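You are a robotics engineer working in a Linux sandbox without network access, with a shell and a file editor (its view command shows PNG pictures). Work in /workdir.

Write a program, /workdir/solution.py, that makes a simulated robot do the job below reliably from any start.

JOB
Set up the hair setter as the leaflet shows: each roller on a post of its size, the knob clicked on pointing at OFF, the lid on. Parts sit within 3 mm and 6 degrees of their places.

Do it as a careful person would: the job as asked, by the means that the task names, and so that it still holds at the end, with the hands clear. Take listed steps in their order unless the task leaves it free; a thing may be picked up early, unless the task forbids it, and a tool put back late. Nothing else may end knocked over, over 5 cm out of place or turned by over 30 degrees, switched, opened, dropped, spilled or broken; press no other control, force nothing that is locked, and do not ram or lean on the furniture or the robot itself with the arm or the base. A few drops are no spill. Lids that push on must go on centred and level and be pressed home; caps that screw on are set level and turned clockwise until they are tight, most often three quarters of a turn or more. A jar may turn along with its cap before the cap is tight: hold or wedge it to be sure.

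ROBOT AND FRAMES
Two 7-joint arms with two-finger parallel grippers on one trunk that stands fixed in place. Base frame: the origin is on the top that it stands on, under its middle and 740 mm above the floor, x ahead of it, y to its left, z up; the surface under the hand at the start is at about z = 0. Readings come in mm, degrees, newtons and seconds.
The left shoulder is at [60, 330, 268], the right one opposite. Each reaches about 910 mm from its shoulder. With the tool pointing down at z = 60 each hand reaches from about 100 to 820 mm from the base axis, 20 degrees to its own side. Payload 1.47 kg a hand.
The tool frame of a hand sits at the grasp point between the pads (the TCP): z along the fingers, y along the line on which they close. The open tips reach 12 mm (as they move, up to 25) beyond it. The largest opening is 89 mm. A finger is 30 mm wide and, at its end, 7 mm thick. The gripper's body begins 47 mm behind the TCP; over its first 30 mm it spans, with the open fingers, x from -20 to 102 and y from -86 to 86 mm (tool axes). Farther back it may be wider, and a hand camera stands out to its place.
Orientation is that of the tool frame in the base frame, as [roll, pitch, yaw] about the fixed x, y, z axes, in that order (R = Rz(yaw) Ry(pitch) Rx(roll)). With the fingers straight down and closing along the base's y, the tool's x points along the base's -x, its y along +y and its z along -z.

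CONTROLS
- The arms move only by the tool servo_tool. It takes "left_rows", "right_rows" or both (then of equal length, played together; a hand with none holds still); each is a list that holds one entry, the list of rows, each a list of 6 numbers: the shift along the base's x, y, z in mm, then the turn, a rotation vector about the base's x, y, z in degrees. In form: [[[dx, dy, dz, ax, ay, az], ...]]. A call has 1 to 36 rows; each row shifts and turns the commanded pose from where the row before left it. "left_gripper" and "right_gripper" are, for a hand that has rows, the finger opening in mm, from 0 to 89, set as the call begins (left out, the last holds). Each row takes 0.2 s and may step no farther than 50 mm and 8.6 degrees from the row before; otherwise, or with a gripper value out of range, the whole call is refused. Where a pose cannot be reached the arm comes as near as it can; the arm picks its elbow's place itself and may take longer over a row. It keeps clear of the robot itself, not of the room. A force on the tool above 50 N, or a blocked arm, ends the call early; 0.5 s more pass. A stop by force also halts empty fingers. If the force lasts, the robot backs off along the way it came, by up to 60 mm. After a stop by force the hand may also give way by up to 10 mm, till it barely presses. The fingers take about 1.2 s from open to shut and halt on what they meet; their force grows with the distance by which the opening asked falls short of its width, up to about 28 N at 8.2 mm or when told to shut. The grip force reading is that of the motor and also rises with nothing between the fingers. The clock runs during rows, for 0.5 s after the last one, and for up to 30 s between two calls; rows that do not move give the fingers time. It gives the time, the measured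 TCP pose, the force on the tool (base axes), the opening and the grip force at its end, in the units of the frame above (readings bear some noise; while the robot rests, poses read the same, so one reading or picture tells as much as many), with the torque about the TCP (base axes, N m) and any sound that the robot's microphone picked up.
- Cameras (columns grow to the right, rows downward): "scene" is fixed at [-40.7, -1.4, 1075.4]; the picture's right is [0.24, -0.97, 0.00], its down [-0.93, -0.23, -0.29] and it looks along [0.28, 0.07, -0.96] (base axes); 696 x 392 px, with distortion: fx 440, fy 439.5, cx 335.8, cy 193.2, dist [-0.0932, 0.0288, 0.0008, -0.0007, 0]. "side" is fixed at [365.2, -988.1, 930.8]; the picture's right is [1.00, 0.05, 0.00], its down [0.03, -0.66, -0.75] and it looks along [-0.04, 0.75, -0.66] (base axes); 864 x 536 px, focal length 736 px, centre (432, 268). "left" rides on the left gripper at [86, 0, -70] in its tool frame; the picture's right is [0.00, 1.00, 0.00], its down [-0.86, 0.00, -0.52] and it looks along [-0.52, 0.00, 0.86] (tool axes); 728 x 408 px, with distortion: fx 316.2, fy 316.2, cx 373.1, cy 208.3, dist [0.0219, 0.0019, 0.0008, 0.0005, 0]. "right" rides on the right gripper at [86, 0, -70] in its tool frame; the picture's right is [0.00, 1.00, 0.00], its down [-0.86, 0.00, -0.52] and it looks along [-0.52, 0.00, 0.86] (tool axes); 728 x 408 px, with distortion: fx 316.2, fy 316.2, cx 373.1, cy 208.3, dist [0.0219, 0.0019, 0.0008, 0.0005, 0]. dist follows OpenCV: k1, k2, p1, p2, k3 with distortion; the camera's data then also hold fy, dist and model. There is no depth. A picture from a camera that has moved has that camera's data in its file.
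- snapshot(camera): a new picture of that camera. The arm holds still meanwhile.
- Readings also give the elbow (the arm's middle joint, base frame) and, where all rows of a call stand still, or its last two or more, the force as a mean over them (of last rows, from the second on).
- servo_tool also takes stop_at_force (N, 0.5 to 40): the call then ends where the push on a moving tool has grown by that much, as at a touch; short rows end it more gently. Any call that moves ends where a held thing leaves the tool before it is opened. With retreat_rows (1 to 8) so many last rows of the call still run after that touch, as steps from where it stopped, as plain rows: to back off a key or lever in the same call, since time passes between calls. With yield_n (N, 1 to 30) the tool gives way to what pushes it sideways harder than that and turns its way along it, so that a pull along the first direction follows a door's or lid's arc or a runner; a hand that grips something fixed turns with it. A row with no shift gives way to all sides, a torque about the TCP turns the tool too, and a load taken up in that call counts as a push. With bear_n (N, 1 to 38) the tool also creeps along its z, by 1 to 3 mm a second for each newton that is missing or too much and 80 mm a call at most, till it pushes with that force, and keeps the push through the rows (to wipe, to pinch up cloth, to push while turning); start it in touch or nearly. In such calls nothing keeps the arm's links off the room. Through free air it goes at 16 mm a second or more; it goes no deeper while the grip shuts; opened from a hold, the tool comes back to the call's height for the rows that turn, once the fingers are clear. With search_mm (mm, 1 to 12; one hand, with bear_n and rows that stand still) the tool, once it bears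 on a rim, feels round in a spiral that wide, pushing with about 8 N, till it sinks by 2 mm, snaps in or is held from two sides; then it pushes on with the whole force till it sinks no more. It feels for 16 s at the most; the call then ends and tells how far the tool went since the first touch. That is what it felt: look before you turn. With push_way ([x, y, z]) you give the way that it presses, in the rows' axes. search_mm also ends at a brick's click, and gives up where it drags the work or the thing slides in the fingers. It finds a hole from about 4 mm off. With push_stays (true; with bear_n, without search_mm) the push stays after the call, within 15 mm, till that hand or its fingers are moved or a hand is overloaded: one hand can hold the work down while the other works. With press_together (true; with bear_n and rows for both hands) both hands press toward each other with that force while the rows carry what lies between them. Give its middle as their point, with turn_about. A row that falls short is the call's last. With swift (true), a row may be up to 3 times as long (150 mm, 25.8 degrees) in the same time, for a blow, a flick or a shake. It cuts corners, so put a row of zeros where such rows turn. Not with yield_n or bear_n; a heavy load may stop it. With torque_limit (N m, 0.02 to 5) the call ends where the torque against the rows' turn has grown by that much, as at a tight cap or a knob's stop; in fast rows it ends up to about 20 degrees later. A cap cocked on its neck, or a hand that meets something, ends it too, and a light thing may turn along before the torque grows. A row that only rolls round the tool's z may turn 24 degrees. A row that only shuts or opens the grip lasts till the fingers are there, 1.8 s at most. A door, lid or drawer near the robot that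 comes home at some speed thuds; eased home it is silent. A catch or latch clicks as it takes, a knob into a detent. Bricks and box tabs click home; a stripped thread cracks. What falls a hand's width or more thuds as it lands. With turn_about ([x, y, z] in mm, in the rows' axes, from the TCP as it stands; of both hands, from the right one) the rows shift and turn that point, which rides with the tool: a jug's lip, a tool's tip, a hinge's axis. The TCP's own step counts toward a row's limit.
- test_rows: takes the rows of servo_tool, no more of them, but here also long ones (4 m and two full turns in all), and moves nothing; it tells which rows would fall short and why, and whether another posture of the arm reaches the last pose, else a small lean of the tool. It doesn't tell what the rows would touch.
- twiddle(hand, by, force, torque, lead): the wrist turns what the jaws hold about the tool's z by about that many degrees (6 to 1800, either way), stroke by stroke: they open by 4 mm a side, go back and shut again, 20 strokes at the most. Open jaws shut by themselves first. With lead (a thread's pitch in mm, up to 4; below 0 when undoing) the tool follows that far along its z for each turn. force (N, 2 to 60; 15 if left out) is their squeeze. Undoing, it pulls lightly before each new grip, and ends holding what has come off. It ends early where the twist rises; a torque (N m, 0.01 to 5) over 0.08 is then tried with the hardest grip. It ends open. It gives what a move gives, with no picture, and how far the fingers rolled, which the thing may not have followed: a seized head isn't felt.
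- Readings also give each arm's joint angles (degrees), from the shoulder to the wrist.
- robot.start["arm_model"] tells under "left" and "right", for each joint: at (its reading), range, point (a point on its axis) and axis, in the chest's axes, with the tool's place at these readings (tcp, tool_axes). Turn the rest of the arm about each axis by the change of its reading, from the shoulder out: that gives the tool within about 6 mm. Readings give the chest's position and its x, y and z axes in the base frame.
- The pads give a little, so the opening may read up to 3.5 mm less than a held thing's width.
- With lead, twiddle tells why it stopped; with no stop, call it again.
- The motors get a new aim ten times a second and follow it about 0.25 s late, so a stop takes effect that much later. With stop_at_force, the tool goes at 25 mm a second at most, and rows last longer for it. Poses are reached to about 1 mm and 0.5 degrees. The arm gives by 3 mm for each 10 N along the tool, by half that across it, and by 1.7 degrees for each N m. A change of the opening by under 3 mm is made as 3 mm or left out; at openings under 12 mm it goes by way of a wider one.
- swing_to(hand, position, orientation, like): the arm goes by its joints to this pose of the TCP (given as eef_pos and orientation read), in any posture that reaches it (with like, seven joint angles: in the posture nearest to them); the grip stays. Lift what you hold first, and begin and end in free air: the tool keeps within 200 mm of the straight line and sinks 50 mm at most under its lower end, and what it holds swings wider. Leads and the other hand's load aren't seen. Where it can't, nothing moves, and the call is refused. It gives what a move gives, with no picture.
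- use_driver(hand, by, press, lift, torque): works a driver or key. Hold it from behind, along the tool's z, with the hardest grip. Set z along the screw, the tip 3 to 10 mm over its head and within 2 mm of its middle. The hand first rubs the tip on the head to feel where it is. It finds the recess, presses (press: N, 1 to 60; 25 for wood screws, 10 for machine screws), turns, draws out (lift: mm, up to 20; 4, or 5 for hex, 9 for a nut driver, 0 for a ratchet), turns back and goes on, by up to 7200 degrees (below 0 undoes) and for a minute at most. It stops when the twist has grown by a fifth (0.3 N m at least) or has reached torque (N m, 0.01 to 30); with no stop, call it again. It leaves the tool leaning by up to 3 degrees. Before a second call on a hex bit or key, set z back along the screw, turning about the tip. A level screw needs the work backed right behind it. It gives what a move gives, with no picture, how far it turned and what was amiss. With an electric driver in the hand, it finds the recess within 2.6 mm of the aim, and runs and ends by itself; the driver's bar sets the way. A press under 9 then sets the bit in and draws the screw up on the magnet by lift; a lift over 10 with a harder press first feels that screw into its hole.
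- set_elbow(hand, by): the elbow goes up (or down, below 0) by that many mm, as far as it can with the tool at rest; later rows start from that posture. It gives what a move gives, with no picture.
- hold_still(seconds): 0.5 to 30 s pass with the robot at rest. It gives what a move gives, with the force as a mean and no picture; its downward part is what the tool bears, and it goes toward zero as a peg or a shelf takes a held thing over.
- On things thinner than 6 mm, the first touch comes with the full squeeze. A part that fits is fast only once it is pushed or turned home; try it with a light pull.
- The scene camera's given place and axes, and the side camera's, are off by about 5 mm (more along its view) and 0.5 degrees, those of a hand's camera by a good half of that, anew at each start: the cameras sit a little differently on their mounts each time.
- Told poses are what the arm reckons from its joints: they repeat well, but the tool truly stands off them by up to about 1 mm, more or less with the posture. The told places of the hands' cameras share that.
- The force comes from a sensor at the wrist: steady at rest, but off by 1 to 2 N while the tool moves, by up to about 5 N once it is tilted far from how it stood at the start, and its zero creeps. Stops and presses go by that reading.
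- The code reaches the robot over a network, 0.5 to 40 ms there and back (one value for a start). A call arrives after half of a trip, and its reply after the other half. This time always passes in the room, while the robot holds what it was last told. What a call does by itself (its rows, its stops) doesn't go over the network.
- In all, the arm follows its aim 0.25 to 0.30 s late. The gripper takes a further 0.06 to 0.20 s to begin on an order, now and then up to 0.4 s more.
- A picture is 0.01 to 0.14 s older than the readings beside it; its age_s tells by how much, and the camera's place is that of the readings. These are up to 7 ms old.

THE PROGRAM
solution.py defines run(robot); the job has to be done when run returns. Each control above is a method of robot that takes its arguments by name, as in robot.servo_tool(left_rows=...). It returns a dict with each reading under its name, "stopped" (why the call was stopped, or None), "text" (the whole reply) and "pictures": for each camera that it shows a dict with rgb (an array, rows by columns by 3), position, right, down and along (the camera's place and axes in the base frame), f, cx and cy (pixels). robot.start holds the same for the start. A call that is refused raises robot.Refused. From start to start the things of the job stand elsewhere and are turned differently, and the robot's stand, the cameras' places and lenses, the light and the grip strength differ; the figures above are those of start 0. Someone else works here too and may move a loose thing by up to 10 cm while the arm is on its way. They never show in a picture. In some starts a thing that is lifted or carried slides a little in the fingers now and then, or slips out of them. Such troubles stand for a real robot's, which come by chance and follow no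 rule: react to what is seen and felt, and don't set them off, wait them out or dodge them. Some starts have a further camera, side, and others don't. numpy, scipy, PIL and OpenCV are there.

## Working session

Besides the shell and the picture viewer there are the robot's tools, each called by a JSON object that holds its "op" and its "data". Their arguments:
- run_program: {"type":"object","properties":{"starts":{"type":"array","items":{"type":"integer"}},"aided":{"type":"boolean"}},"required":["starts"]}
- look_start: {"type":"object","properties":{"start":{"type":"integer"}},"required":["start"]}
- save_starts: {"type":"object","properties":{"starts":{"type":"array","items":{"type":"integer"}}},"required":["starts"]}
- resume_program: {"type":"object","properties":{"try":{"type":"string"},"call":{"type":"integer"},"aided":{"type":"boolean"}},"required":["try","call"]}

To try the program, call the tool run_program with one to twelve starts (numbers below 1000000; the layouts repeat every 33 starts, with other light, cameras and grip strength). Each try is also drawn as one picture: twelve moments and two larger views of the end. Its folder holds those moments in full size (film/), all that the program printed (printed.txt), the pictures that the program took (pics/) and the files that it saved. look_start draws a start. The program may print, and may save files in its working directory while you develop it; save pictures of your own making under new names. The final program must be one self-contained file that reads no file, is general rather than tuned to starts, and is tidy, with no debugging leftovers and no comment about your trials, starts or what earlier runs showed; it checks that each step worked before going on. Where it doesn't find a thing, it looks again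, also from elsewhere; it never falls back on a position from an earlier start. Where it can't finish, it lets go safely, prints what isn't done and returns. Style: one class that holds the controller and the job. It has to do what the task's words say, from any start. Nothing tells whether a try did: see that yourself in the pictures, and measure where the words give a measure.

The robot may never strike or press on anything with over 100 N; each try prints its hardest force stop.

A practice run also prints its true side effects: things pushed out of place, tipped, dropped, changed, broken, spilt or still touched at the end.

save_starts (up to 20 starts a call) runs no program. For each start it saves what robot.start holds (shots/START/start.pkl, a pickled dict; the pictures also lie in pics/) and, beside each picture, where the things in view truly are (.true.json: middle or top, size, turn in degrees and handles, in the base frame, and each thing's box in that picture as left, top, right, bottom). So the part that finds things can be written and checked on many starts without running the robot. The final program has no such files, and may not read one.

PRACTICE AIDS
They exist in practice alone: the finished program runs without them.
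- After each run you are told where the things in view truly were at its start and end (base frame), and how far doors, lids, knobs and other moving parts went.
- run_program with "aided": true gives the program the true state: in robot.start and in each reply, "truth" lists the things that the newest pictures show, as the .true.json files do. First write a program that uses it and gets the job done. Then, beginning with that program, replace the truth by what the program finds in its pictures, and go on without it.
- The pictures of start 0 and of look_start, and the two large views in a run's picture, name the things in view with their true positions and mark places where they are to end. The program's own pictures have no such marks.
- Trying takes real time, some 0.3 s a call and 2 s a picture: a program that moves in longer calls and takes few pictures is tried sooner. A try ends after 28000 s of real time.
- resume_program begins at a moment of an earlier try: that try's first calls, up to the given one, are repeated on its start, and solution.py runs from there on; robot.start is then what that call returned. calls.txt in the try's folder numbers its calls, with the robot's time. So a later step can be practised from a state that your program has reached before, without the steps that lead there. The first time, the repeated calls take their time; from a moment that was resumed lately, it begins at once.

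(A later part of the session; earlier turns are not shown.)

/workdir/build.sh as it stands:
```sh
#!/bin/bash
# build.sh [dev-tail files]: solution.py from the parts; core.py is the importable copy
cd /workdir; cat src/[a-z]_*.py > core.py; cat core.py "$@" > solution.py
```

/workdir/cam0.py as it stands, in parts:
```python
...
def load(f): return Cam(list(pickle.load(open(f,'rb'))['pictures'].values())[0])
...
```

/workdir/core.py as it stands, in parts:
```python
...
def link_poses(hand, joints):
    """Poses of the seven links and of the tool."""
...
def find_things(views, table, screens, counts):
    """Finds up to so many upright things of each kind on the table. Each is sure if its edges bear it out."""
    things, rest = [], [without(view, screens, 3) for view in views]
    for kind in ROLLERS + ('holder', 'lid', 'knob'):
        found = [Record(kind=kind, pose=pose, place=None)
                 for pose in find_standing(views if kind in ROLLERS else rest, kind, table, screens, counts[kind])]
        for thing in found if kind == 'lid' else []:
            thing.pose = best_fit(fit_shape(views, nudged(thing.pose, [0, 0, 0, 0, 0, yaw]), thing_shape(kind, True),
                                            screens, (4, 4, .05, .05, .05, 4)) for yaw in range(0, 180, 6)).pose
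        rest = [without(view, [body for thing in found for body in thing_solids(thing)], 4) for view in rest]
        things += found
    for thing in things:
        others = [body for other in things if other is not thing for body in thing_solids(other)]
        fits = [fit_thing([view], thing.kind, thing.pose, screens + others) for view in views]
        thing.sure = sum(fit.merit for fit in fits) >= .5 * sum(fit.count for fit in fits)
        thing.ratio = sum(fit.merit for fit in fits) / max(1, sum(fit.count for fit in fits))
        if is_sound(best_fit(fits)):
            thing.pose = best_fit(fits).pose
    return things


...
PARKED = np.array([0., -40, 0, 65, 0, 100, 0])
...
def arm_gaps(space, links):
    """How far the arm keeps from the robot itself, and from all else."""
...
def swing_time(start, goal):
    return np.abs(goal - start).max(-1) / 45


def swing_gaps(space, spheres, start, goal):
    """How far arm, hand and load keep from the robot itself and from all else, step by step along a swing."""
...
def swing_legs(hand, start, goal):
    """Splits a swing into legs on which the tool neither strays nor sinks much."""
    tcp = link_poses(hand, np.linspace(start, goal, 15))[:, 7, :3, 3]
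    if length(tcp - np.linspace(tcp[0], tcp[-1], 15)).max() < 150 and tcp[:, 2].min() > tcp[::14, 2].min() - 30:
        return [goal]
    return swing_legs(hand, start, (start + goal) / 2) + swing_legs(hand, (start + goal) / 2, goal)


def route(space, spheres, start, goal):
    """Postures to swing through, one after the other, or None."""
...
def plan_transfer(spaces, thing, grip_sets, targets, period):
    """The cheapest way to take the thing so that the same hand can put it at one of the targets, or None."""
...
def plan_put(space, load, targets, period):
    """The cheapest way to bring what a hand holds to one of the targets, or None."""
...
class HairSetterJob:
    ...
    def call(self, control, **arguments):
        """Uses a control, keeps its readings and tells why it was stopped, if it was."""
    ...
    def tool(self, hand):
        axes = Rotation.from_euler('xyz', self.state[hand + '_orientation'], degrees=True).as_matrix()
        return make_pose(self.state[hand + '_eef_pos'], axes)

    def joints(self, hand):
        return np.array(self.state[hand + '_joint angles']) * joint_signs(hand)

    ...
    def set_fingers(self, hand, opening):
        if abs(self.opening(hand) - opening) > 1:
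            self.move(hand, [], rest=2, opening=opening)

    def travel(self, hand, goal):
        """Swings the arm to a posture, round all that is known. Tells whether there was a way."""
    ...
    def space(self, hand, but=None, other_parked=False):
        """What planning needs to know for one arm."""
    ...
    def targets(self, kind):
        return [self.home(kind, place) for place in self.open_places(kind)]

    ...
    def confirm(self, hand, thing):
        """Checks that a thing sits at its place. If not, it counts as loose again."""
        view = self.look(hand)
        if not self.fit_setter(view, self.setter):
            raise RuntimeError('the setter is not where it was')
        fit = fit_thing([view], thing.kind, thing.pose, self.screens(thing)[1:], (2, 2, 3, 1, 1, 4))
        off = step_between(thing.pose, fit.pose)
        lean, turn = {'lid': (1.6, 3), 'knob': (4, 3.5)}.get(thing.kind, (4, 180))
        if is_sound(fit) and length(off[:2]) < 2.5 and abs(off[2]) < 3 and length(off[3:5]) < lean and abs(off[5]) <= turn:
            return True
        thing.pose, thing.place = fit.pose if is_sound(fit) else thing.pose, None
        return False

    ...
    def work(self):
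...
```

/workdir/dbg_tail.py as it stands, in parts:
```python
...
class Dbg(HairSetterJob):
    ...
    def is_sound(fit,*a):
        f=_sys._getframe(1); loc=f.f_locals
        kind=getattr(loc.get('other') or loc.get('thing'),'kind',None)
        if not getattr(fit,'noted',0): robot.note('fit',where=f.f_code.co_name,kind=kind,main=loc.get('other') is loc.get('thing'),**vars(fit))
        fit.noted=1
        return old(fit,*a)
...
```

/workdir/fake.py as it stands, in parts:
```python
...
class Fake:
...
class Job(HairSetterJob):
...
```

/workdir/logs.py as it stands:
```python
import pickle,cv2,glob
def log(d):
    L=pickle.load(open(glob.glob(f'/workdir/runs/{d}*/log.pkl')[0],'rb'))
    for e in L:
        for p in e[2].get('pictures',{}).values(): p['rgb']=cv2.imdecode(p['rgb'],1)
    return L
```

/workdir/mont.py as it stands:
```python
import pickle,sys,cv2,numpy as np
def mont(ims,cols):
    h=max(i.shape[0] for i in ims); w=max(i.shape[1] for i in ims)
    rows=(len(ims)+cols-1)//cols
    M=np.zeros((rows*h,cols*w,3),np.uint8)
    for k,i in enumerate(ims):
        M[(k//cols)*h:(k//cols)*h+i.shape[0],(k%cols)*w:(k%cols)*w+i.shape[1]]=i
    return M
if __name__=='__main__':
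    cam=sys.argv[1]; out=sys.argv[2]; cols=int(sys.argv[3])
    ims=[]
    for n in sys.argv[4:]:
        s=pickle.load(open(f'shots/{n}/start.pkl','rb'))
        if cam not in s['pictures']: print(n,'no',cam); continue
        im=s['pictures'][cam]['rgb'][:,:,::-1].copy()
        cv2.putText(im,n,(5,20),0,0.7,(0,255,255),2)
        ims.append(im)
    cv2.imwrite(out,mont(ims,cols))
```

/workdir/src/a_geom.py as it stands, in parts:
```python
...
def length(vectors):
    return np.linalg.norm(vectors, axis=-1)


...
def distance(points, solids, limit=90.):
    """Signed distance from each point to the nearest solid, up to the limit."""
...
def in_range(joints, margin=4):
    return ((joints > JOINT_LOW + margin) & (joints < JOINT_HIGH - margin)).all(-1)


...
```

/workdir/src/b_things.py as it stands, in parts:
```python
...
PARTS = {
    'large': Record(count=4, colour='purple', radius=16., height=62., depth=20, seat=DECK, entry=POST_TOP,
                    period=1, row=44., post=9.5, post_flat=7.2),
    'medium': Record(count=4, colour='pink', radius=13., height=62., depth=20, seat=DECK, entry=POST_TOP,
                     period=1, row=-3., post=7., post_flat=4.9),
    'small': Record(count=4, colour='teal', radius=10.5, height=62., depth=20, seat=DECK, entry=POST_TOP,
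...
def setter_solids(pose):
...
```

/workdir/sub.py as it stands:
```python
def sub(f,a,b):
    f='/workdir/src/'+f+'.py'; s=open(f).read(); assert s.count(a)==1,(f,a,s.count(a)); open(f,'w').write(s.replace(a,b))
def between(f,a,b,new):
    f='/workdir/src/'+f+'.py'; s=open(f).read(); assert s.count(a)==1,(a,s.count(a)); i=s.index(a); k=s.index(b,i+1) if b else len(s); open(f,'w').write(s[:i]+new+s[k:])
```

```bash
cd /workdir && cat fake.py rec.py dbg_tail.py an.py trouble.py dv.py sub.py coll.py
```

```text
from dv import *; from truth import *
import time,sys
ROOMS=pickle.load(open('tmp/rooms.pkl','rb'))
ROOMS[21]=(make_pose([520,240,0]),solid(np.eye(4),(-60,730),(-410,940),(-50,0)))
class Fake:
    def __init__(s,n): s.start=start(n); s.s=dict(s.start); s.s['stopped']=None; s.t=0; s.n=0
    def put(s,h,q):
        T=link_poses(h,q)[7]; s.s[h+'_joint angles']=q*joint_signs(h); s.s[h+'_eef_pos']=T[:3,3]; s.s[h+'_orientation']=Rotation.from_matrix(T[:3,:3]).as_euler('xyz',degrees=True); return dict(s.s)
    def swing_to(s,hand,position,orientation,like):
        s.t+=swing_time(np.array(like),np.array(s.s[hand+'_joint angles']))+.5; s.n+=1; return s.put(hand,np.array(like)*joint_signs(hand))
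    def servo_tool(s,**k):
        for h in HANDS:
            if h+'_gripper' in k: s.s[h+'_opening']=k[h+'_gripper']
            for r in k.get(h+'_rows',[[]])[0]:
                q=np.array(s.s[h+'_joint angles'])*joint_signs(h); T=link_poses(h,q)[7]; T=make_pose(T[:3,3]+r[:3],Rotation.from_rotvec(r[3:],degrees=True).as_matrix()@T[:3,:3]); s.put(h,follow(h,q[None],[T])[0][0,0])
        s.s['text']='heard: snap' if 'bear_n' in k else ''
        for h in HANDS:
            if h+'_gripper' in k and s.s[h+'_eef_pos'][2]<150 and s.kind and k[h+'_gripper']==2*PARTS[s.kind].radius-10: s.s[h+'_opening']+=10
        return dict(s.s)
    def test_rows(s,**k): return {'text':''}
    Refused=KeyboardInterrupt; kind=None
class Job(HairSetterJob):
    def survey(j):
        ok=[j.travel(HANDS[y<0],postures(HANDS[y<0],make_pose([x,y,620],rot('z',90)@DOWN)@np.linalg.inv(CAMERA_IN_TOOL))[0][0]) for x,y in LOOKOUTS[:2]]
        if not all(ok): print('survey',ok)
        if j.setter is None:
            tr=truth(j.n); leaflet,j.table=ROOMS[j.n]; j.room=wall_solids(j.table)+leaflet_solids(leaflet); j.setter=[tpose(t) for t in tr if 'base' in t['name']][0]
            j.things=[Record(kind=KIND[t['name']],pose=tpose(t)@make_pose(axes=rot('z',90*('knob' in t['name']))),place=None) for t in tr if t['name'] in KIND]
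    def inspect(j,h,t): j.robot.kind=t.kind
    def align(j,h): pass
    def confirm(j,h,t): j.out+=h[0]+(str(round(180-lean_of(j.tool(h)))) if lean_of(j.tool(h))<175 else '')+' '; return True
    def set_down(j): j.out+='RELAY '; super().set_down()
if __name__=='__main__':
  for n in map(int,sys.argv[1:]):
    r=Fake(n); j=Job(r); j.n=n; j.out=''; t0=time.time(); j.work()
    print(n,f'cpu {time.time()-t0:.0f} swings {r.n} {r.t:.0f}s',j.out,flush=True)


import pickle as _pk, time as _tm
class Rec:
    def __init__(s,r):
        s._r=r; s.Refused=r.Refused; s.start=r.start; s.log=[('start',{},s._slim(r.start),0)]; s.t0=_tm.time(); s.truth=r.start.get('truth')
    def _slim(s,v):
        v=dict(v); v['pictures']={k:{a:(cv2.imencode('.png',b)[1] if a=='rgb' else b) for a,b in p.items()} for k,p in v.get('pictures',{}).items() if k!='side'}
        return v
    def __getattr__(s,n):
        def f(**kw):
            try: v=getattr(s._r,n)(**kw)
            except s.Refused as e:
                s.log.append((n,kw,{'refused':str(e)},_tm.time()-s.t0)); raise
            s.truth=v.get('truth',s.truth)
            s.log.append((n,kw,s._slim(v),_tm.time()-s.t0)); return v
        return f
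    def note(s,tag,**kw): s.log.append(('note',dict(kw,tag=tag),{},_tm.time()-s.t0))
    def save(s): _pk.dump(s.log,open('log.pkl','wb'))
import sys as _sys, copy as _cp, traceback as _tb
class Dbg(HairSetterJob):
    extra=()
    def step(s):
        s.robot.note('step',job=_cp.deepcopy({k:v for k,v in vars(s).items() if k not in('robot','state')}))
        n=sum(t.place is not None for t in s.things)
        if n in s.extra and not s.load: s.extra=[e for e in s.extra if e!=n]; raise RuntimeError('forced')
        r=super().step()
        if not r: print('  step without progress',len(s.robot.log),s.steps_left()[:1])
        return r
    def survey(s):
        if s.setter is not None: print('  survey at',len(s.robot.log),s.state['t'])
        s.robot.note('survey',job=_cp.deepcopy({k:v for k,v in vars(s).items() if k not in('robot','state')}))
        super().survey()
def _wrap(robot):
    global is_sound
    old=is_sound
    def is_sound(fit,*a):
        f=_sys._getframe(1); loc=f.f_locals
        kind=getattr(loc.get('other') or loc.get('thing'),'kind',None)
        if not getattr(fit,'noted',0): robot.note('fit',where=f.f_code.co_name,kind=kind,main=loc.get('other') is loc.get('thing'),**vars(fit))
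        fit.noted=1
        return old(fit,*a)
def run(robot):
    robot=Rec(robot); _wrap(robot); j=Dbg(robot)
    try: j.work()
    except Exception: print(_tb.format_exc()[-900:])
    print('t',j.state['t'],'real',round(_tm.time()-robot.t0)); robot.save()
"""an.py run [from to]: summary of fits, or a listing"""
from dv import *
import sys,glob
def rawlog(d): return pickle.load(open(glob.glob(f'/workdir/runs/{d}/log.pkl')[0],'rb'))
def near(tr,P,kind):
    c=[t for t in tr if (KIND.get(t['name'])==kind if kind else 'base' in t['name'])]
    if not c: return None
    t=min(c,key=lambda t:length(tpose(t)[:3,3]-P[:3,3])); e=step_between(tpose(t),P); e[5]=0 if kind in ROLLERS else wrap(e[5]-90*(kind=='knob'),PARTS[kind].period if kind else 360); return e.round(1)
if __name__=='__main__':
  L=rawlog(sys.argv[1]); rng=range(*map(int,sys.argv[2:4])) if len(sys.argv)>2 else []; tr=[]; S={}; kind=None
  for i,(n,a,v,_) in enumerate(L):
    tr=v.get('truth',tr)
    if n=='note' and a['tag']=='fit':
        w=a['where']
        if w=='inspect' and a['main']: kind=a['kind']
        k=None if w=='fit_setter' else a['kind'] or kind
        e=near(tr,a['pose'],k)
        if w!='inspect' or a['main']:
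            S.setdefault((w,k if k not in ROLLERS else 'roller'),[]).append((a['share'],a['count'],0 if e is None else length(e[:2]),i))
        if i in rng and (w!='inspect' or a['main'] or len(sys.argv)>4): print(i,'   ',w,k,'%.2f'%a['share'],a['count'],e)
    elif i in rng and n!='note':
        h=a.get('hand') or a.get('camera') or ('left' if 'left_rows' in a else 'right')
        if n in('snapshot','test_rows'): print(i,n) if n=='snapshot' else 0; continue
        if 'refused' in v: print(i,n,v); continue
        print(i,n[:5],h[0],v['t'],{k:x for k,x in a.items() if k in('stop_at_force','bear_n','yield_n','search_mm',h+'_gripper')} or '',v[h+'_eef_pos'],v[h+'_opening'],v[h+'_wrist_force'] if length(v[h+'_wrist_force'])>3 else '',(v['stopped'] or '')[28:75],*[l for l in v['text'].split('\n') if l.startswith('heard')])
  if not rng:
    for k,r in S.items(): r=np.array(r); print(k,len(r),'share',np.percentile(r[:,0],(0,10,50)),'@',int(r[r[:,0].argmin(),3]),'count',r[:,1].min(),'err',np.percentile(r[:,2],(50,100)))
from an import *
for d in sys.argv[1:]:
    L=rawlog(d); j=HairSetterJob(Replay(L)); prev={}; 
    for i,(n,a,v,_) in enumerate(L):
        if 'left_eef_pos' not in v: continue
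        j.state=v
        if v.get('stopped') and 'as much as was asked' not in v['stopped']: print(d,i,v['stopped'][:150],[l for l in v['text'].split('\n') if l.startswith('heard')])
        if 'truth' not in v: continue
        for h in HANDS:
            if v[h+'_grip_force']>10 and j.opening(h)>15:
                T=j.tool(h); t=min([t for t in v['truth'] if t['name'] in KIND],key=lambda t:length(np.array(t['centre'])+[0,0,20]-T[:3,3]))
                r=np.r_[(np.array(t['centre'])-T[:3,3])@T[:3,:3],t['tilt'],wrap(t['yaw']-yaw_of(T))]
                if h in prev and length(r[:3]-prev[h][:3])>2.2: print(d,i,n,'slide',t['name'],prev[h].round(1),r.round(1),T[2,3])
                prev[h]=r
            else: prev.pop(h,0)
from core import *
import core,pickle
from mont import mont
np.set_printoptions(precision=2,suppress=True,linewidth=200)
def tpose(t):
    R=rot('z',t['yaw']); c=np.array(t['centre'],float); c[2]=t['foot_top_z'][0]
    P=make_pose(c,R)
    return P@make_pose([-36,0,0]) if 'base' in t['name'] else P
KIND={'large roller':'large','medium roller':'medium','small roller':'small','clip holder':'holder','setter lid':'lid','heat knob':'knob'}
def overlay(v,items,z=2,box=None,gain=1.4):
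    im=cv2.resize(np.clip(v.rgb[:,:,::-1]*gain,0,255).astype(np.uint8),None,fx=z,fy=z,interpolation=cv2.INTER_CUBIC); al=[]
    for pose,shape,screens in items:
        e=shape(v,carry(np.linalg.inv(pose),[v.pose[:3,3]])[0]); P=carry(pose,e[:,:3]); ok=in_sight(v,P,screens); uv=project(v,P)
        ok&=sample(v.free,uv)>.99
        for p in uv[ok]: cv2.circle(im,tuple(((p+.5)*z*16-8).astype(int)),14,(0,0,255),-1,cv2.LINE_AA,4); al.append(p)
    if box is not None and al:
        c=((np.min(al,0)+np.max(al,0))/2*z).astype(int); x=int(np.clip(c[0]-box[0]//2,0,im.shape[1]-box[0])); y=int(np.clip(c[1]-box[1]//2,0,im.shape[0]-box[1])); im=im[y:y+box[1],x:x+box[0]]
    return im
CAM=make_pose([86,0,-70],Rotation.from_matrix(np.array([[0,1,0],[-0.8572,0,-0.515],[-0.515,0,0.8572]]).T).as_matrix())
from logs import log
class Replay:
    """rebuilds the views of a logged run"""
    def __init__(s,L): s.start=L[0][2]
    def snapshot(s,camera): return s.pic
def replay(d,keep=None):
    L=log(d); r=Replay(L); j=HairSetterJob(r); out=[]; tr=L[0][2].get('truth')
    for i,(n,a,v,_) in enumerate(L):
        tr=v.get('truth',tr)
        if n=='snapshot' and keep is not None and i not in keep and len(out)>=4: continue
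        if n=='snapshot': r.pic=v; w=j.look(a['camera']); w.i=i; w.camera=a['camera']; w.truth=tr; w.state=j.state; out.append(w)
        elif 'left_eef_pos' in v: j.state=v
    return L,out,j
def resid(v,pose,shape,screens,z=4,box=(130,170),gain=1.6):
    e=shape(v,carry(np.linalg.inv(pose),[v.pose[:3,3]])[0]); P=carry(pose,e[:,:3]); ok=in_sight(v,P,screens)&(sample(v.free,project(v,P))>.99); e=e[ok]; uv=project(v,P[ok])
    c=((uv.min(0)+uv.max(0))/2-np.array(box)/2).astype(int).clip(0,[728-box[0],408-box[1]])
    im=cv2.resize(np.clip(v.rgb[c[1]:c[1]+box[1],c[0]:c[0]+box[0],::-1]*gain,0,255).astype(np.uint8),None,fx=z,fy=z,interpolation=cv2.INTER_CUBIC)
    d,_=edge_responses(unmasked(v),pose,lambda *a:e,[],3)
    for p,r in zip(uv,d):
        o=(r.argmax()-6)/2; col=(255,255,255) if r.max()<.15 else (0,255,0) if abs(o)<1 else (0,0,255) if o>0 else (255,100,0)
        cv2.circle(im,tuple(((p-c+.5)*z*16-8).astype(int)),24,col,-1,cv2.LINE_AA,4)
    return im
def rawlog(d): return pickle.load(open(f'/workdir/runs/{d}/log.pkl','rb'))
def at(L,idx,load=None):
    """job as it was at the last note before idx[0], and the views at the given log indices"""
    r=Replay(L); j=HairSetterJob(r); out=[]; tr=L[0][2].get('truth')
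    first=next(a['job'] for n,a,v,_ in L if n=='note' and a['tag']=='step')
    for i,(n,a,v,_) in enumerate(L[:max(idx)+1]):
        tr=v.get('truth',tr)
        if n=='note' and 'job' in a and (i<=min(idx) or load=='follow'):
            vars(j).update(pickle.loads(pickle.dumps(a['job']))); j.mounts=j.mounts or first['mounts']; j.tones=first['tones']
        if 'left_eef_pos' in v: j.state=v
        if i in idx:
            h=a['camera']; p=dict(v['pictures'][h]); p['rgb']=cv2.imdecode(p['rgb'],1); r.pic={'pictures':{h:p}}
            w=j.look(h); w.i=i; w.camera=h; w.truth=tr; w.state=j.state; out.append(w)
    return j,out
def snaps(L,a=0,b=10**9): return [i for i,e in enumerate(L) if e[0]=='snapshot' and a<=i<b]
def sub(f,a,b):
    f='/workdir/src/'+f+'.py'; s=open(f).read(); assert s.count(a)==1,(f,a,s.count(a)); open(f,'w').write(s.replace(a,b))
def between(f,a,b,new):
    f='/workdir/src/'+f+'.py'; s=open(f).read(); assert s.count(a)==1,(a,s.count(a)); i=s.index(a); k=s.index(b,i+1) if b else len(s); open(f,'w').write(s[:i]+new+s[k:])
from an import *
def collect(d,kinds,wheres):
    L=rawlog(d); kind=None
    for i,(n,a,v,_) in enumerate(L):
        if n=='snapshot': s=i
        if n=='note' and a['tag']=='fit':
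            if a['where']=='inspect' and a['main']: kind=a['kind']
            if a['where'] in wheres and kind in kinds and (a['main'] or a['where']!='inspect'):
                j,(w,)=at(L,[s]); yield Record(d=d,i=s,j=j,w=w,kind=kind,where=a['where'],pose=a['pose'],share=a['share'])
```

```bash
cd /workdir && ./build.sh rec.py dbg_tail.py && export OMP_NUM_THREADS=1 && (timeout 550 python fake.py 6 9 2 > tmp/f1.txt 2>&1 & timeout 550 python fake.py 11 22 1 > tmp/f2.txt 2>&1; wait; cat tmp/f1.txt tmp/f2.txt)
```

```text
Looking again: the arm has no free way.
Looking again: the arm has no free way.
Looking again: the arm has no free way.
Looking again: the arm has no free way.
6 cpu 59 swings 64 152s l l l15 l15 l l15 r30 l15 l r r r30 l15 l RELAY l r 
9 cpu 26 swings 43 96s l l l l15 l l l r15 l l l l15 l15 l15 l15 l 
2 cpu 20 swings 43 78s l l r r r r r r r r r l r r r15 r 
11 cpu 32 swings 48 81s l r l l15 l l r r15 r r r l15 l l l r 
22 cpu 31 swings 41 73s l l r r15 r r r15 l15 l l l l30 r15 r r r 
1 cpu 22 swings 48 93s l l r l15 l l l15 l30 l l r r r15 r l r 
```

```bash
cd /workdir && export OMP_NUM_THREADS=1 && cat > tmp/d1.py <<'E'
import sys; sys.path.insert(0,'/workdir')
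from fake import *
import core
old=core.route
def route2(space,spheres,start,goal):
    r=old(space,spheres,start,goal)
    if r is None:
        g=swing_gaps(space,spheres,start,goal); print('noroute',space.hand,start,goal,g[0],g[-1],g.min(0),link_poses(space.hand,goal)[7,:3,3],J.out)
    return r
core.route=route2
r=Fake(6); J=Job(r); J.n=6; J.out=''; J.work()
E
python tmp/d1.py
```

```text
noroute left [-54.3    5.66   0.73 113.14 -11.47  71.99 -41.98] [-143.29  -61.86   23.43  160.13   19.69   95.25   -4.37] [46. 46.] [46. 46.] [10.6 46. ] [ 21.14 185.71 204.28] l l l15 l15 l l15 
Looking again: the arm has no free way.
noroute left [-21.16   1.89  11.69  65.02  -8.75 143.48 165.  ] [-124.71  -40.74    0.37  155.33   10.83   93.6    19.47] [20.21 46.  ] [46. 46.] [-1.29 46.  ] [ 17.01 184.29 202.6 ] l l l15 l15 l l15 
Looking again: the arm has no free way.
noroute left [-21.16   1.89  11.69  65.02  -8.75 143.48 165.  ] [-96.57 -44.96 -24.12 155.71   0.15  91.77  35.59] [20.21 46.  ] [46. 46.] [-0.01 46.  ] [ 17.01 184.29 202.6 ] l l l15 l15 l l15 
Looking again: the arm has no free way.
noroute left [-85.22  -5.66  -5.98 130.73  16.39  48.07 -68.49] [ -66.16   32.38   -0.41   75.55    7.79   85.13 -151.09] [21.94 46.  ] [46. 46.] [-2.28 46.  ] [ 316.69 -179.86  200.  ] l l l15 l15 l l15 r30 l15 l r r r30 l15 l 
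Looking again: the arm has no free way.
```

```bash
cd /workdir && export OMP_NUM_THREADS=1 && python - <<'E'
from sub import *
between('e_plan','def route(','def plan_transfer(','''def route(space, spheres, start, goal):
    """Postures to swing through, one after the other, or None."""
    at_start, at_goal = np.minimum(swing_gaps(space, spheres, start, goal)[(0, -1),] - 2, (40, 22))

    def is_free(one, other, wanted):
        return (swing_gaps(space, spheres, one, other) > wanted).all()

    def legs(*stops):
        return [leg for pair in zip(stops, stops[1:]) for leg in swing_legs(space.hand, *pair)]
    if at_goal.min() < 10:
        return None
    if is_free(start, goal, np.minimum(at_start, at_goal)):
        return legs(start, goal)
    chance = np.random.default_rng(0)
    vias = start + chance.uniform(-.1, 1.1, (3000, 7)) * (goal - start) + chance.normal(0, 20, (3000, 7))
    links, ends = link_poses(space.hand, vias), link_poses(space.hand, [start, goal])
    sound = (in_range(vias) & (links[:, 7, 2, 2] < ends[:, 7, 2, 2].max() + .15) & (links[:, 7, 2, 3] > 200)
             & (links[:, 3, 2, 3] > np.minimum(links[:, 7, 2, 3] + 20, 520)) & (vias[:, 5] > 20) & (vias[:, 3] > 45))
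    vias = vias[sound]
    firsts, lasts = [], []
    for via in vias[np.argsort(length(vias - start) + length(goal - vias) - .3 * links[sound, 7, 2, 3])][:300:2]:
        reached, leads_on = is_free(start, via, at_start), is_free(via, goal, at_goal)
        if reached and leads_on:
            return legs(start, via, goal)
        firsts += [via] if reached else []
        lasts += [via] if leads_on else []
    for first, last in sorted(product(firsts, lasts), key=lambda pair: swing_time(*pair))[:100]:
        if is_free(first, last, np.minimum(at_start, at_goal)):
            return legs(start, first, last, goal)
    return None


''')
E
./build.sh rec.py dbg_tail.py; python tmp/d1.py
```

```text
noroute left [-54.3    5.66   0.73 113.14 -11.47  71.99 -41.98] [-143.29  -61.86   23.43  160.13   19.69   95.25   -4.37] [46. 46.] [46. 46.] [10.6 46. ] [ 21.14 185.71 204.28] l l l15 l15 l l15 
Looking again: the arm has no free way.
noroute left [-21.16   1.89  11.69  65.02  -8.75 143.48 165.  ] [-124.71  -40.74    0.37  155.33   10.83   93.6    19.47] [20.21 46.  ] [46. 46.] [-1.29 46.  ] [ 17.01 184.29 202.6 ] l l l15 l15 l l15 
Looking again: the arm has no free way.
noroute left [-21.16   1.89  11.69  65.02  -8.75 143.48 165.  ] [-96.57 -44.96 -24.12 155.71   0.15  91.77  35.59] [20.21 46.  ] [46. 46.] [-0.01 46.  ] [ 17.01 184.29 202.6 ] l l l15 l15 l l15 
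Looking again: the arm has no free way.
noroute left [-85.22  -5.66  -5.98 130.73  16.39  48.07 -68.49] [ -66.16   32.38   -0.41   75.55    7.79   85.13 -151.09] [21.94 46.  ] [46. 46.] [-2.28 46.  ] [ 316.69 -179.86  200.  ] l l l15 l15 l l15 r30 l15 l r r r30 l15 l 
Looking again: the arm has no free way.
```

```bash
cd /workdir && export OMP_NUM_THREADS=1 && cat > tmp/d1.py <<'E'
import sys; sys.path.insert(0,'/workdir')
from fake import *
import core
old=core.route; C=[]
def route2(space,spheres,start,goal):
    r=old(space,spheres,start,goal)
    if r is None:
        C.append((space,spheres,start,goal)); pickle.dump(C,open('tmp/noroute.pkl','wb'))
    return r
core.route=route2
r=Fake(6); J=Job(r); J.n=6; J.out=''; J.work()
E
python tmp/d1.py; cat > tmp/d2.py <<'E'
import sys; sys.path.insert(0,'/workdir')
from dv import *
for space,spheres,start,goal in pickle.load(open('tmp/noroute.pkl','rb')):
    g=swing_gaps(space,spheres,start,goal); print(g[:,0].round()); 
    links=link_poses(space.hand, np.linspace(start, goal, len(g))); print(arm_gaps(space,links)[0].round())
    print(links[::6,7,:3,3].round().tolist())
    chance = np.random.default_rng(0)
    vias = start + chance.uniform(-.1, 1.1, (3000, 7)) * (goal - start) + chance.normal(0, 20, (3000, 7))
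    links, ends = link_poses(space.hand, vias), link_poses(space.hand, [start, goal])
    c=[in_range(vias) , (links[:, 7, 2, 2] < ends[:, 7, 2, 2].max() + .15) , (links[:, 7, 2, 3] > 200), (links[:, 3, 2, 3] > np.minimum(links[:, 7, 2, 3] + 20, 520)) , (vias[:, 5] > 20) , (vias[:, 3] > 45)]
    print([x.sum() for x in c],np.all(c,0).sum())
    V=vias[np.all(c,0)]; a,b=np.minimum(g[(0,-1),]-2,(40,22))
    print(sum((swing_gaps(space,spheres,start,v)>a).all() for v in V),sum((swing_gaps(space,spheres,goal,v)>b).all() for v in V), route(space,spheres,start,PARKED) is not None, route(space,spheres,PARKED,goal) is not None)
E
python tmp/d2.py
```

```text
Looking again: the arm has no free way.
Looking again: the arm has no free way.
Looking again: the arm has no free way.
Looking again: the arm has no free way.
[46. 46. 46. 46. 46. 46. 46. 46. 46. 46. 46. 46. 46. 46. 46. 46. 46. 46. 46. 40. 37. 38. 41. 45. 45. 45. 36. 27. 19. 13. 11. 11. 14. 20. 28. 38. 46. 46.]
[78. 78. 78. 78. 78. 78. 78. 78. 78. 78. 78. 78. 78. 78. 78. 78. 77. 69. 62. 58. 53. 49. 46. 45. 45. 45. 36. 27. 19. 13. 11. 11. 14. 20. 28. 38. 48. 58.]
[[293.0, -56.0, 204.0], [209.0, -37.0, 232.0], [140.0, 0.0, 249.0], [88.0, 47.0, 255.0], [54.0, 95.0, 249.0], [34.0, 141.0, 233.0], [23.0, 180.0, 209.0]]
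[np.int64(2805), np.int64(1207), np.int64(1993), np.int64(2511), np.int64(2996), np.int64(3000)] 799
364 53 True True
[20. 24. 29. 33. 38. 43. 46. 46. 46. 46. 46. 46. 46. 46. 46. 46. 46. 46. 46. 46. 46. 46. 46. 46. 46. 46. 46. 46. 46. 46. 46. 46. 46. 46. 46. 46. 46. 46. 46. 41. 34. 29. 24. 20. 18. 17. 17. 19. 21.
 12.  6.  1. -1. -1.  2.  7. 13. 21. 30. 39. 46.]
[20. 24. 29. 33. 38. 43. 48. 53. 58. 63. 68. 74. 78. 78. 78. 78. 78. 78. 78. 78. 78. 78. 78. 78. 78. 78. 78. 78. 78. 78. 78. 78. 78. 78. 78. 73. 65. 56. 48. 41. 34. 29. 24. 20. 18. 17. 17. 19. 21.
 12.  6.  1. -1. -1.  2.  7. 13. 21. 30. 39. 49.]
[[337.0, 250.0, 516.0], [315.0, 206.0, 494.0], [284.0, 169.0, 470.0], [246.0, 139.0, 443.0], [205.0, 120.0, 413.0], [161.0, 111.0, 382.0], [120.0, 112.0, 348.0], [83.0, 122.0, 314.0], [52.0, 140.0, 278.0], [30.0, 161.0, 241.0], [17.0, 184.0, 203.0]]
[np.int64(2658), np.int64(1413), np.int64(2693), np.int64(2620), np.int64(3000), np.int64(2906)] 1020
678 18 True False
[20. 25. 30. 34. 39. 45. 46. 46. 46. 46. 46. 46. 46. 46. 46. 46. 46. 46. 46. 46. 46. 46. 46. 46. 46. 46. 46. 46. 46. 46. 46. 46. 46. 37. 29. 23. 18. 16. 15. 16. 19. 22. 16.  8.  3. -0. -0.  3.  8.
 14. 22. 31. 40. 46.]
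[20. 25. 30. 34. 39. 45. 50. 55. 61. 66. 72. 78. 78. 78. 78. 78. 78. 78. 78. 78. 78. 78. 78. 78. 78. 78. 78. 78. 78. 77. 66. 55. 46. 37. 29. 23. 18. 16. 15. 16. 19. 22. 16.  8.  3. -0. -0.  3.  8.
 14. 22. 31. 40. 49.]
[[337.0, 250.0, 516.0], [309.0, 198.0, 494.0], [269.0, 154.0, 468.0], [219.0, 122.0, 438.0], [164.0, 105.0, 404.0], [111.0, 103.0, 366.0], [66.0, 116.0, 326.0], [34.0, 138.0, 283.0], [18.0, 164.0, 239.0]]
[np.int64(2652), np.int64(1409), np.int64(2695), np.int64(2562), np.int64(3000), np.int64(2906)] 996
657 19 True False
[22. 14.  7.  2. -1. -2. -1.  2.  7. 14. 19. 19. 17. 15. 15. 16. 18. 21. 25. 30. 36. 42. 46. 46. 46. 46. 46. 46. 46. 46. 46. 46. 46. 46. 46. 46.]
[29. 25. 22. 20. 19. 16. 15. 15. 15. 17. 19. 19. 17. 15. 15. 16. 18. 21. 25. 30. 36. 42. 49. 57. 65. 73. 78. 78. 78. 78. 78. 78. 78. 78. 78. 78.]
[[89.0, -127.0, 200.0], [126.0, -149.0, 206.0], [165.0, -166.0, 210.0], [205.0, -177.0, 210.0], [245.0, -183.0, 209.0], [285.0, -184.0, 205.0]]
[np.int64(2884), np.int64(1379), np.int64(1649), np.int64(2947), np.int64(2921), np.int64(2948)] 685
49 382 False True
```

```bash
cd /workdir && export OMP_NUM_THREADS=1 && python - <<'E'
from sub import *
sub('e_plan','[:300:2]:','[::2]:')
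E
./build.sh rec.py dbg_tail.py; cat > tmp/d2.py <<'E'
import sys,time; sys.path.insert(0,'/workdir')
from dv import *
for space,spheres,start,goal in pickle.load(open('tmp/noroute.pkl','rb')):
    t=time.time(); r=route(space,spheres,start,goal); print(time.time()-t, r and link_poses(space.hand,np.array([start]+r))[:,7,:3,3].round().tolist())
E
python tmp/d2.py
```

```text
1.645643949508667 [[293.0, -56.0, 204.0], [75.0, 199.0, 337.0], [21.0, 186.0, 204.0]]
7.284635305404663 [[337.0, 250.0, 516.0], [195.0, 133.0, 368.0], [-62.0, 231.0, 336.0], [17.0, 184.0, 203.0]]
4.890590667724609 [[337.0, 250.0, 516.0], [91.0, 235.0, 322.0], [17.0, 184.0, 203.0]]
2.2302944660186768 [[89.0, -127.0, 200.0], [215.0, 32.0, 362.0], [317.0, -180.0, 200.0]]
```

{"op": "run_program", "data": {"starts": [22], "aided": true}}

```text
start 22: the program ran to its end; ended at 458 s after 352 calls; force stops 0; side effects: none; picture: runs/015_start22/film.png
truly, at the start (base frame, mm): hair setter base middle [310.0, -81.0, 46.0], turned -14.0 degrees; large roller middle [435.0, 124.0, 31.0], turned -76.0 degrees; large roller middle [300.0, 270.0, 31.0], turned 100.0 degrees; large roller middle [90.0, 52.0, 31.0], turned 60.0 degrees; large roller middle [235.0, 307.0, 31.0], turned -47.0 degrees; medium roller middle [113.0, 139.0, 31.0], turned -77.0 degrees; medium roller middle [450.0, 68.0, 31.0], turned -104.0 degrees; medium roller middle [237.0, 248.0, 31.0], turned 89.0 degrees; medium roller middle [242.0, 391.0, 31.0], turned -156.0 degrees; small roller middle [87.0, -8.0, 31.0], turned 101.0 degrees; small roller middle [359.0, 182.0, 31.0], turned -49.0 degrees; small roller middle [269.0, 111.0, 31.0], turned -79.0 degrees; small roller middle [396.0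, 66.0, 31.0], turned -70.0 degrees; clip holder middle [323.0, -280.0, 21.0], turned -143.0 degrees; setter lid middle [434.0, -467.0, 48.0], turned -50.0 degrees; heat knob middle [257.0, -446.0, 9.0], turned 165.0 degrees
truly, at the end (base frame, mm): hair setter base middle [310.0, -81.0, 46.0], turned -14.0 degrees; large roller middle [353.0, -47.0, 73.0], turned -105.0 degrees; large roller middle [263.0, -25.0, 73.0], turned 56.0 degrees; large roller middle [219.0, -14.0, 73.0], turned 1.0 degrees; large roller middle [308.0, -35.0, 73.0], turned -16.0 degrees; medium roller middle [207.0, -58.0, 73.0], turned -122.0 degrees; medium roller middle [341.0, -92.0, 73.0], turned -149.0 degrees; medium roller middle [252.0, -70.0, 73.0], turned 76.0 degrees; medium roller middle [297.0, -81.0, 73.0], turned -125.0 degrees; small roller middle [197.0, -100.0, 73.0], turned 161.0 degrees; small roller middle [242.0, -111.0, 73.0], turned -63.0 degrees; small roller middle [331.0, -133.0, 73.0], turned -126.0 degrees; small roller middle [286.0, -122.0, 73.0], turned -84.0 degrees; clip holder middle [419.0, -67.0, 63.0], turned -16.0 degrees; setter lid middle [274.0, -73.0, 90.0], turned -14.0 degrees; heat knob middle [400.0, -145.0, 52.0], turned -15.0 degrees
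  step without progress 449 ['small']
t 458.1 real 476
```

```bash
cd /workdir && python an.py 015_start22; python trouble.py 015_start22; python an.py 015_start22 415 490; python an.py 015_start22 0 60
```

```text
('fit_setter', None) 50 share [0.77 0.92 0.97] @ 586 count 141.0 err [1.52 4.41]
('find_things', 'roller') 12 share [0.92 0.98 1.  ] @ 18 count 107.0 err [2.81 5.03]
('find_things', 'holder') 1 share [1. 1. 1.] @ 27 count 146.0 err [0.4 0.4]
('find_things', 'lid') 1 share [0.98 0.98 0.98] @ 28 count 201.0 err [3.41 3.41]
('find_things', 'knob') 1 share [1. 1. 1.] @ 29 count 85.0 err [3.76 3.76]
('align', None) 32 share [0.68 0.8  0.89] @ 502 count 39.0 err [ 69.23 145.14]
('confirm', 'roller') 13 share [0.88 0.96 0.97] @ 188 count 92.0 err [1.2  2.26]
('confirm', 'knob') 2 share [0.93 0.94 0.96] @ 514 count 75.0 err [1.41 1.46]
('confirm', 'holder') 1 share [0.92 0.92 0.92] @ 557 count 104.0 err [0.58 0.58]
('confirm', 'lid') 1 share [0.92 0.92 0.92] @ 587 count 135.0 err [0.5 0.5]
015_start22 137 swing_to slide large roller [  -1.1   -0.7   35.7    1.  -168. ] [  -1.    -0.2   38.4    0.  -166.4] 205.4
415 snapshot
416     fit_setter None 0.99 379 [-0.  -1.3 -0.2 -0.1 -0.1  0. ]
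417     confirm small 0.98 105 [ 0.1 -0.5  0.8  0.1 -0.1  0. ]
419 swing r 314.8  [231.4, -330.3, 790.0] 26.7  
420 servo l 316.5 {'left_gripper': 35.0} [232.1, 329.9, 790.2] 34.8  
421 swing l 318.6  [338.1, 81.4, 519.5] 34.8  
422 swing l 321.2  [125.7, 1.7, 202.9] 34.8  
423 servo l 322.9  [125.6, 1.8, 202.8] 34.8  
424 snapshot
427 servo l 324.8  [110.5, -2.6, 94.4] 34.8  
428 snapshot
430 servo l 327.1 {'stop_at_force': 4} [95.2, -6.8, 65.0] 34.8  
431 servo l 328.6 {'left_gripper': 11.0} [95.2, -6.8, 65.0] 20.8  
432 servo l 330.3  [123.9, -0.3, 203.1] 20.8  
433 swing l 332.2  [199.4, -91.2, 202.6] 20.8  
434 servo l 333.1  [199.1, -91.9, 203.4] 20.8  
435 snapshot
436     align None 0.93 62 [-77.7 -28.5 138.5  -0.2   0.2  75. ]
437     fit_setter None 0.96 317 [-0.3 -1.6  0.1  0.   0.1  0.1]
439 servo l 334.5  [199.1, -92.4, 176.4] 20.8  
440 snapshot
441     align None 0.93 63 [-77.8 -28.5 111.5   0.2  -0.2  74.9]
442     fit_setter None 0.97 299 [-0.7 -1.5  0.3 -0.   0.2  0. ]
443 servo l 338.5 {'stop_at_force': 5} [198.4, -92.7, 107.1] 20.8 [-0.1, 1.1, 3.1] : the force on the tool changed by as much as w
444 servo l 339.6 {'left_gripper': 27.0} [198.4, -92.7, 107.0] 27.3  
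445 servo l 341.4  [198.6, -91.6, 203.0] 27.3  
446 snapshot
447     fit_setter None 0.95 350 [-0.7 -1.8  0.2 -0.   0.2  0. ]
448     confirm small 0.99 105 [-0.5 -2.2  4.1 -0.3 -0.1  0. ]
450 servo l 343.1 {'left_gripper': 35.0} [198.6, -91.7, 202.8] 35.1  
451 swing l 345.0  [197.0, -102.2, 204.6] 35.1  
452 servo l 345.9  [196.5, -102.1, 205.6] 35.1  
453 snapshot
457 servo l 347.4  [197.6, -102.3, 148.0] 35.1  
458 snapshot
461 servo l 349.7 {'stop_at_force': 4} [197.3, -104.3, 112.5] 35.1  
462 servo l 351.2 {'left_gripper': 11.0} [197.3, -104.2, 112.4] 20.8  
463 servo l 352.8  [198.6, -105.2, 205.7] 20.8  
464 swing l 353.7  [196.9, -101.3, 203.9] 20.8  
465 servo l 354.6  [196.8, -100.8, 204.7] 20.8  
466 snapshot
467     align None 0.97 65 [-78.8 -25.6 135.3   1.5   0.5  -0.3]
468     fit_setter None 0.99 255 [-0.3 -1.8 -0.1 -0.1  0.1  0. ]
470 servo l 356.7  [196.6, -102.2, 182.0] 20.8  
471 snapshot
472     align None 0.94 63 [-78.9 -28.3 112.6   0.2   0.1   0.3]
473     fit_setter None 0.97 231 [-0.5 -1.3 -0.2 -0.1  0.1  0. ]
474 servo l 360.7 {'stop_at_force': 5} [197.5, -102.2, 112.6] 20.8  : the force on the tool changed by as much as w
475 servo l 361.8 {'left_gripper': 27.0} [197.5, -102.2, 112.5] 26.7  
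476 servo l 363.3  [197.3, -101.6, 204.6] 26.7  
477 snapshot
478     fit_setter None 0.98 288 [-0.5 -1.2 -0.4 -0.   0.2  0.1]
479     confirm small 0.98 105 [-0.1 -0.4  0.5 -0.2  0.5  0. ]
481 swing l 366.9  [406.4, 70.8, 550.2] 26.7  
482 swing l 368.4  [231.1, 329.1, 790.0] 26.7  
483 servo r 369.7 {'right_gripper': 44.0} [232.4, -329.9, 789.7] 44.0  
484 swing r 372.2  [246.0, -465.9, 199.9] 44.0  
485 servo r 373.1  [247.1, -466.1, 199.8] 44.0  
486 snapshot
0 start r 0.0  [376.8, -268.6, 310.3] 88.8  
1 servo l 1.4  [382.5, 80.8, 419.9] 88.8  
2 servo r 2.7  [377.0, -267.9, 420.3] 88.8  
4 swing l 4.4  [336.9, 250.0, 514.9] 88.8  
5 servo l 5.3 {'left_gripper': 89.0} [336.8, 250.0, 515.1] 88.8  
6 snapshot
7 servo l 7.5 {'left_gripper': 16.0} [336.7, 249.7, 515.5] 15.7  
8 snapshot
9 swing r 9.3  [337.2, -250.0, 515.7] 88.8  
10 servo r 10.2 {'right_gripper': 89.0} [336.9, -249.9, 515.6] 88.8  
11 snapshot
12 servo r 12.2 {'right_gripper': 16.0} [336.9, -249.9, 515.5] 15.7  
13 snapshot
14     fit_setter None 0.94 528 [-4.3 -1.  -0.6  0.  -0.  -0.1]
15     find_things large 1.00 125 [-4.4 -0.5 -0.   0.   0.   0. ]
16     find_things large 1.00 125 [-0.8 -1.  -0.  -0.   0.   0. ]
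17     find_things large 1.00 126 [-4.7 -1.8 -0.   0.  -0.   0. ]
18     find_things large 0.92 115 [ 0.2 -0.6 -0.   0.   0.   0. ]
19     find_things medium 1.00 116 [-0.6 -0.4  0.   0.   0.   0. ]
20     find_things medium 1.00 117 [-4.7 -0.8  0.  -0.   0.   0. ]
21     find_things medium 1.00 117 [-0.1 -0.9 -0.  -0.   0.   0. ]
22     find_things medium 1.00 117 [-4.9 -0.5 -0.   0.   0.   0. ]
23     find_things small 1.00 109 [-4.3 -1.1 -0.   0.   0.   0. ]
24     find_things small 1.00 109 [-0.5 -0.5 -0.  -0.   0.   0. ]
25     find_things small 1.00 109 [-4.2 -1.1 -0.   0.   0.   0. ]
26     find_things small 0.98 107 [-0.1 -0.7 -0.  -0.   0.   0. ]
27     find_things holder 1.00 146 [-0.  -0.4 -0.   0.  -0.   1. ]
28     find_things lid 0.98 201 [-3.4  0.3 -0.  -0.  -0.  -0.6]
29     find_things knob 1.00 85 [-3.6 -1.1 -0.   0.   0.  -5.9]
31 swing r 25.4  [232.5, -330.0, 790.0] 15.7  
32 servo l 26.9 {'left_gripper': 46.0} [336.7, 249.7, 515.5] 45.6  
33 swing l 29.3  [429.9, 122.0, 204.3] 45.6  
34 servo l 30.2  [430.4, 122.6, 204.5] 45.6  
35 snapshot
43 servo l 32.2  [435.4, 122.4, 101.9] 45.6  
44 snapshot
51 servo l 34.5 {'stop_at_force': 4} [435.2, 122.0, 66.8] 45.6  
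52 servo l 36.0 {'left_gripper': 22.0} [435.9, 122.0, 66.5] 31.6  
53 servo l 37.9  [435.3, 123.4, 205.0] 31.6  
54 swing l 39.3  [347.2, -48.6, 204.4] 31.6  
55 servo l 40.2  [348.1, -46.9, 204.3] 31.6  
56 snapshot
57     align None 0.94 80 [ 73.2  25.1 137.7  -0.2  -0.1 -15. ]
58     fit_setter None 0.92 330 [-0.5 -2.  -0.   0.   0.   0. ]
```

```bash
cd /workdir && python - <<'E'
from sub import *
sub('d_fit',"        thing.ratio = sum(fit.merit for fit in fits) / max(1, sum(fit.count for fit in fits))\n","")
between('f_job',"        lean, turn = {'lid'","        thing.pose, thing.place = fit.pose if","""        limits = {'lid': (2.5, 3, 1.6, 3), 'knob': (2.5, 4, 4, 3.5)}.get(thing.kind, (3.5, 6, 4, 181))
        if is_sound(fit) and all(length(part) < limit for part, limit in zip(np.split(off, (2, 3, 5)), limits)):
            return True
""")
E
cat > tmp/drop.py <<'E'


class Drop(Dbg):
    drops={'large':'A','medium':'B','small':'B','knob':'B','holder':'B'}
    def fetch(s,kind):
        super().fetch(kind)
        how=s.drops.get(kind)
        if not how or s.load.kind!=kind or s.load.detour: return
        s.drops={k:v for k,v in s.drops.items() if k!=kind}
        load=s.load; h=load.hand; T=s.tool(h); rng=np.random.default_rng(int(abs(T[0,3])*10))
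        if how!='A':
            plan=plan_put(s.space(h),load,s.targets(kind),PARTS[kind].period); q0=s.joints(h); q1=plan.way.joints
            f=1
            if how=='B':
                for f in np.arange(1,-.01,-.05):
                    p=link_poses(h,q0+f*(q1-q0))[7]@load.held
                    if distance(p[None,:3,3]*[1,1,0]+[0,0,20],setter_solids(s.setter),200)[0]>(140 if kind=='lid' else 50): break
                f*=rng.uniform(.3,1)
            if how=='D': f=rng.uniform(.6,1)
            s.travel(h,q0+f*(q1-q0)); s.way=None
        a=rng.uniform(0,6.3); d=[9*np.cos(a),9*np.sin(a),1,0,0,0] if how!='C' else [0,0,1,0,0,0]
        s.load=None; s.call('servo_tool',**{h+'_rows':[[d,d,d]],h+'_gripper':load.width+8}); s.load=load
        print('  DROP',kind,how,len(s.robot.log),s.tool(h)[:3,3].round())
        s.shunned.append(Record(hand=None))
        s.set_fingers(h,load.width-10)
Dbg=Drop
E
./build.sh rec.py dbg_tail.py tmp/drop.py
```

```text
(no output)
```

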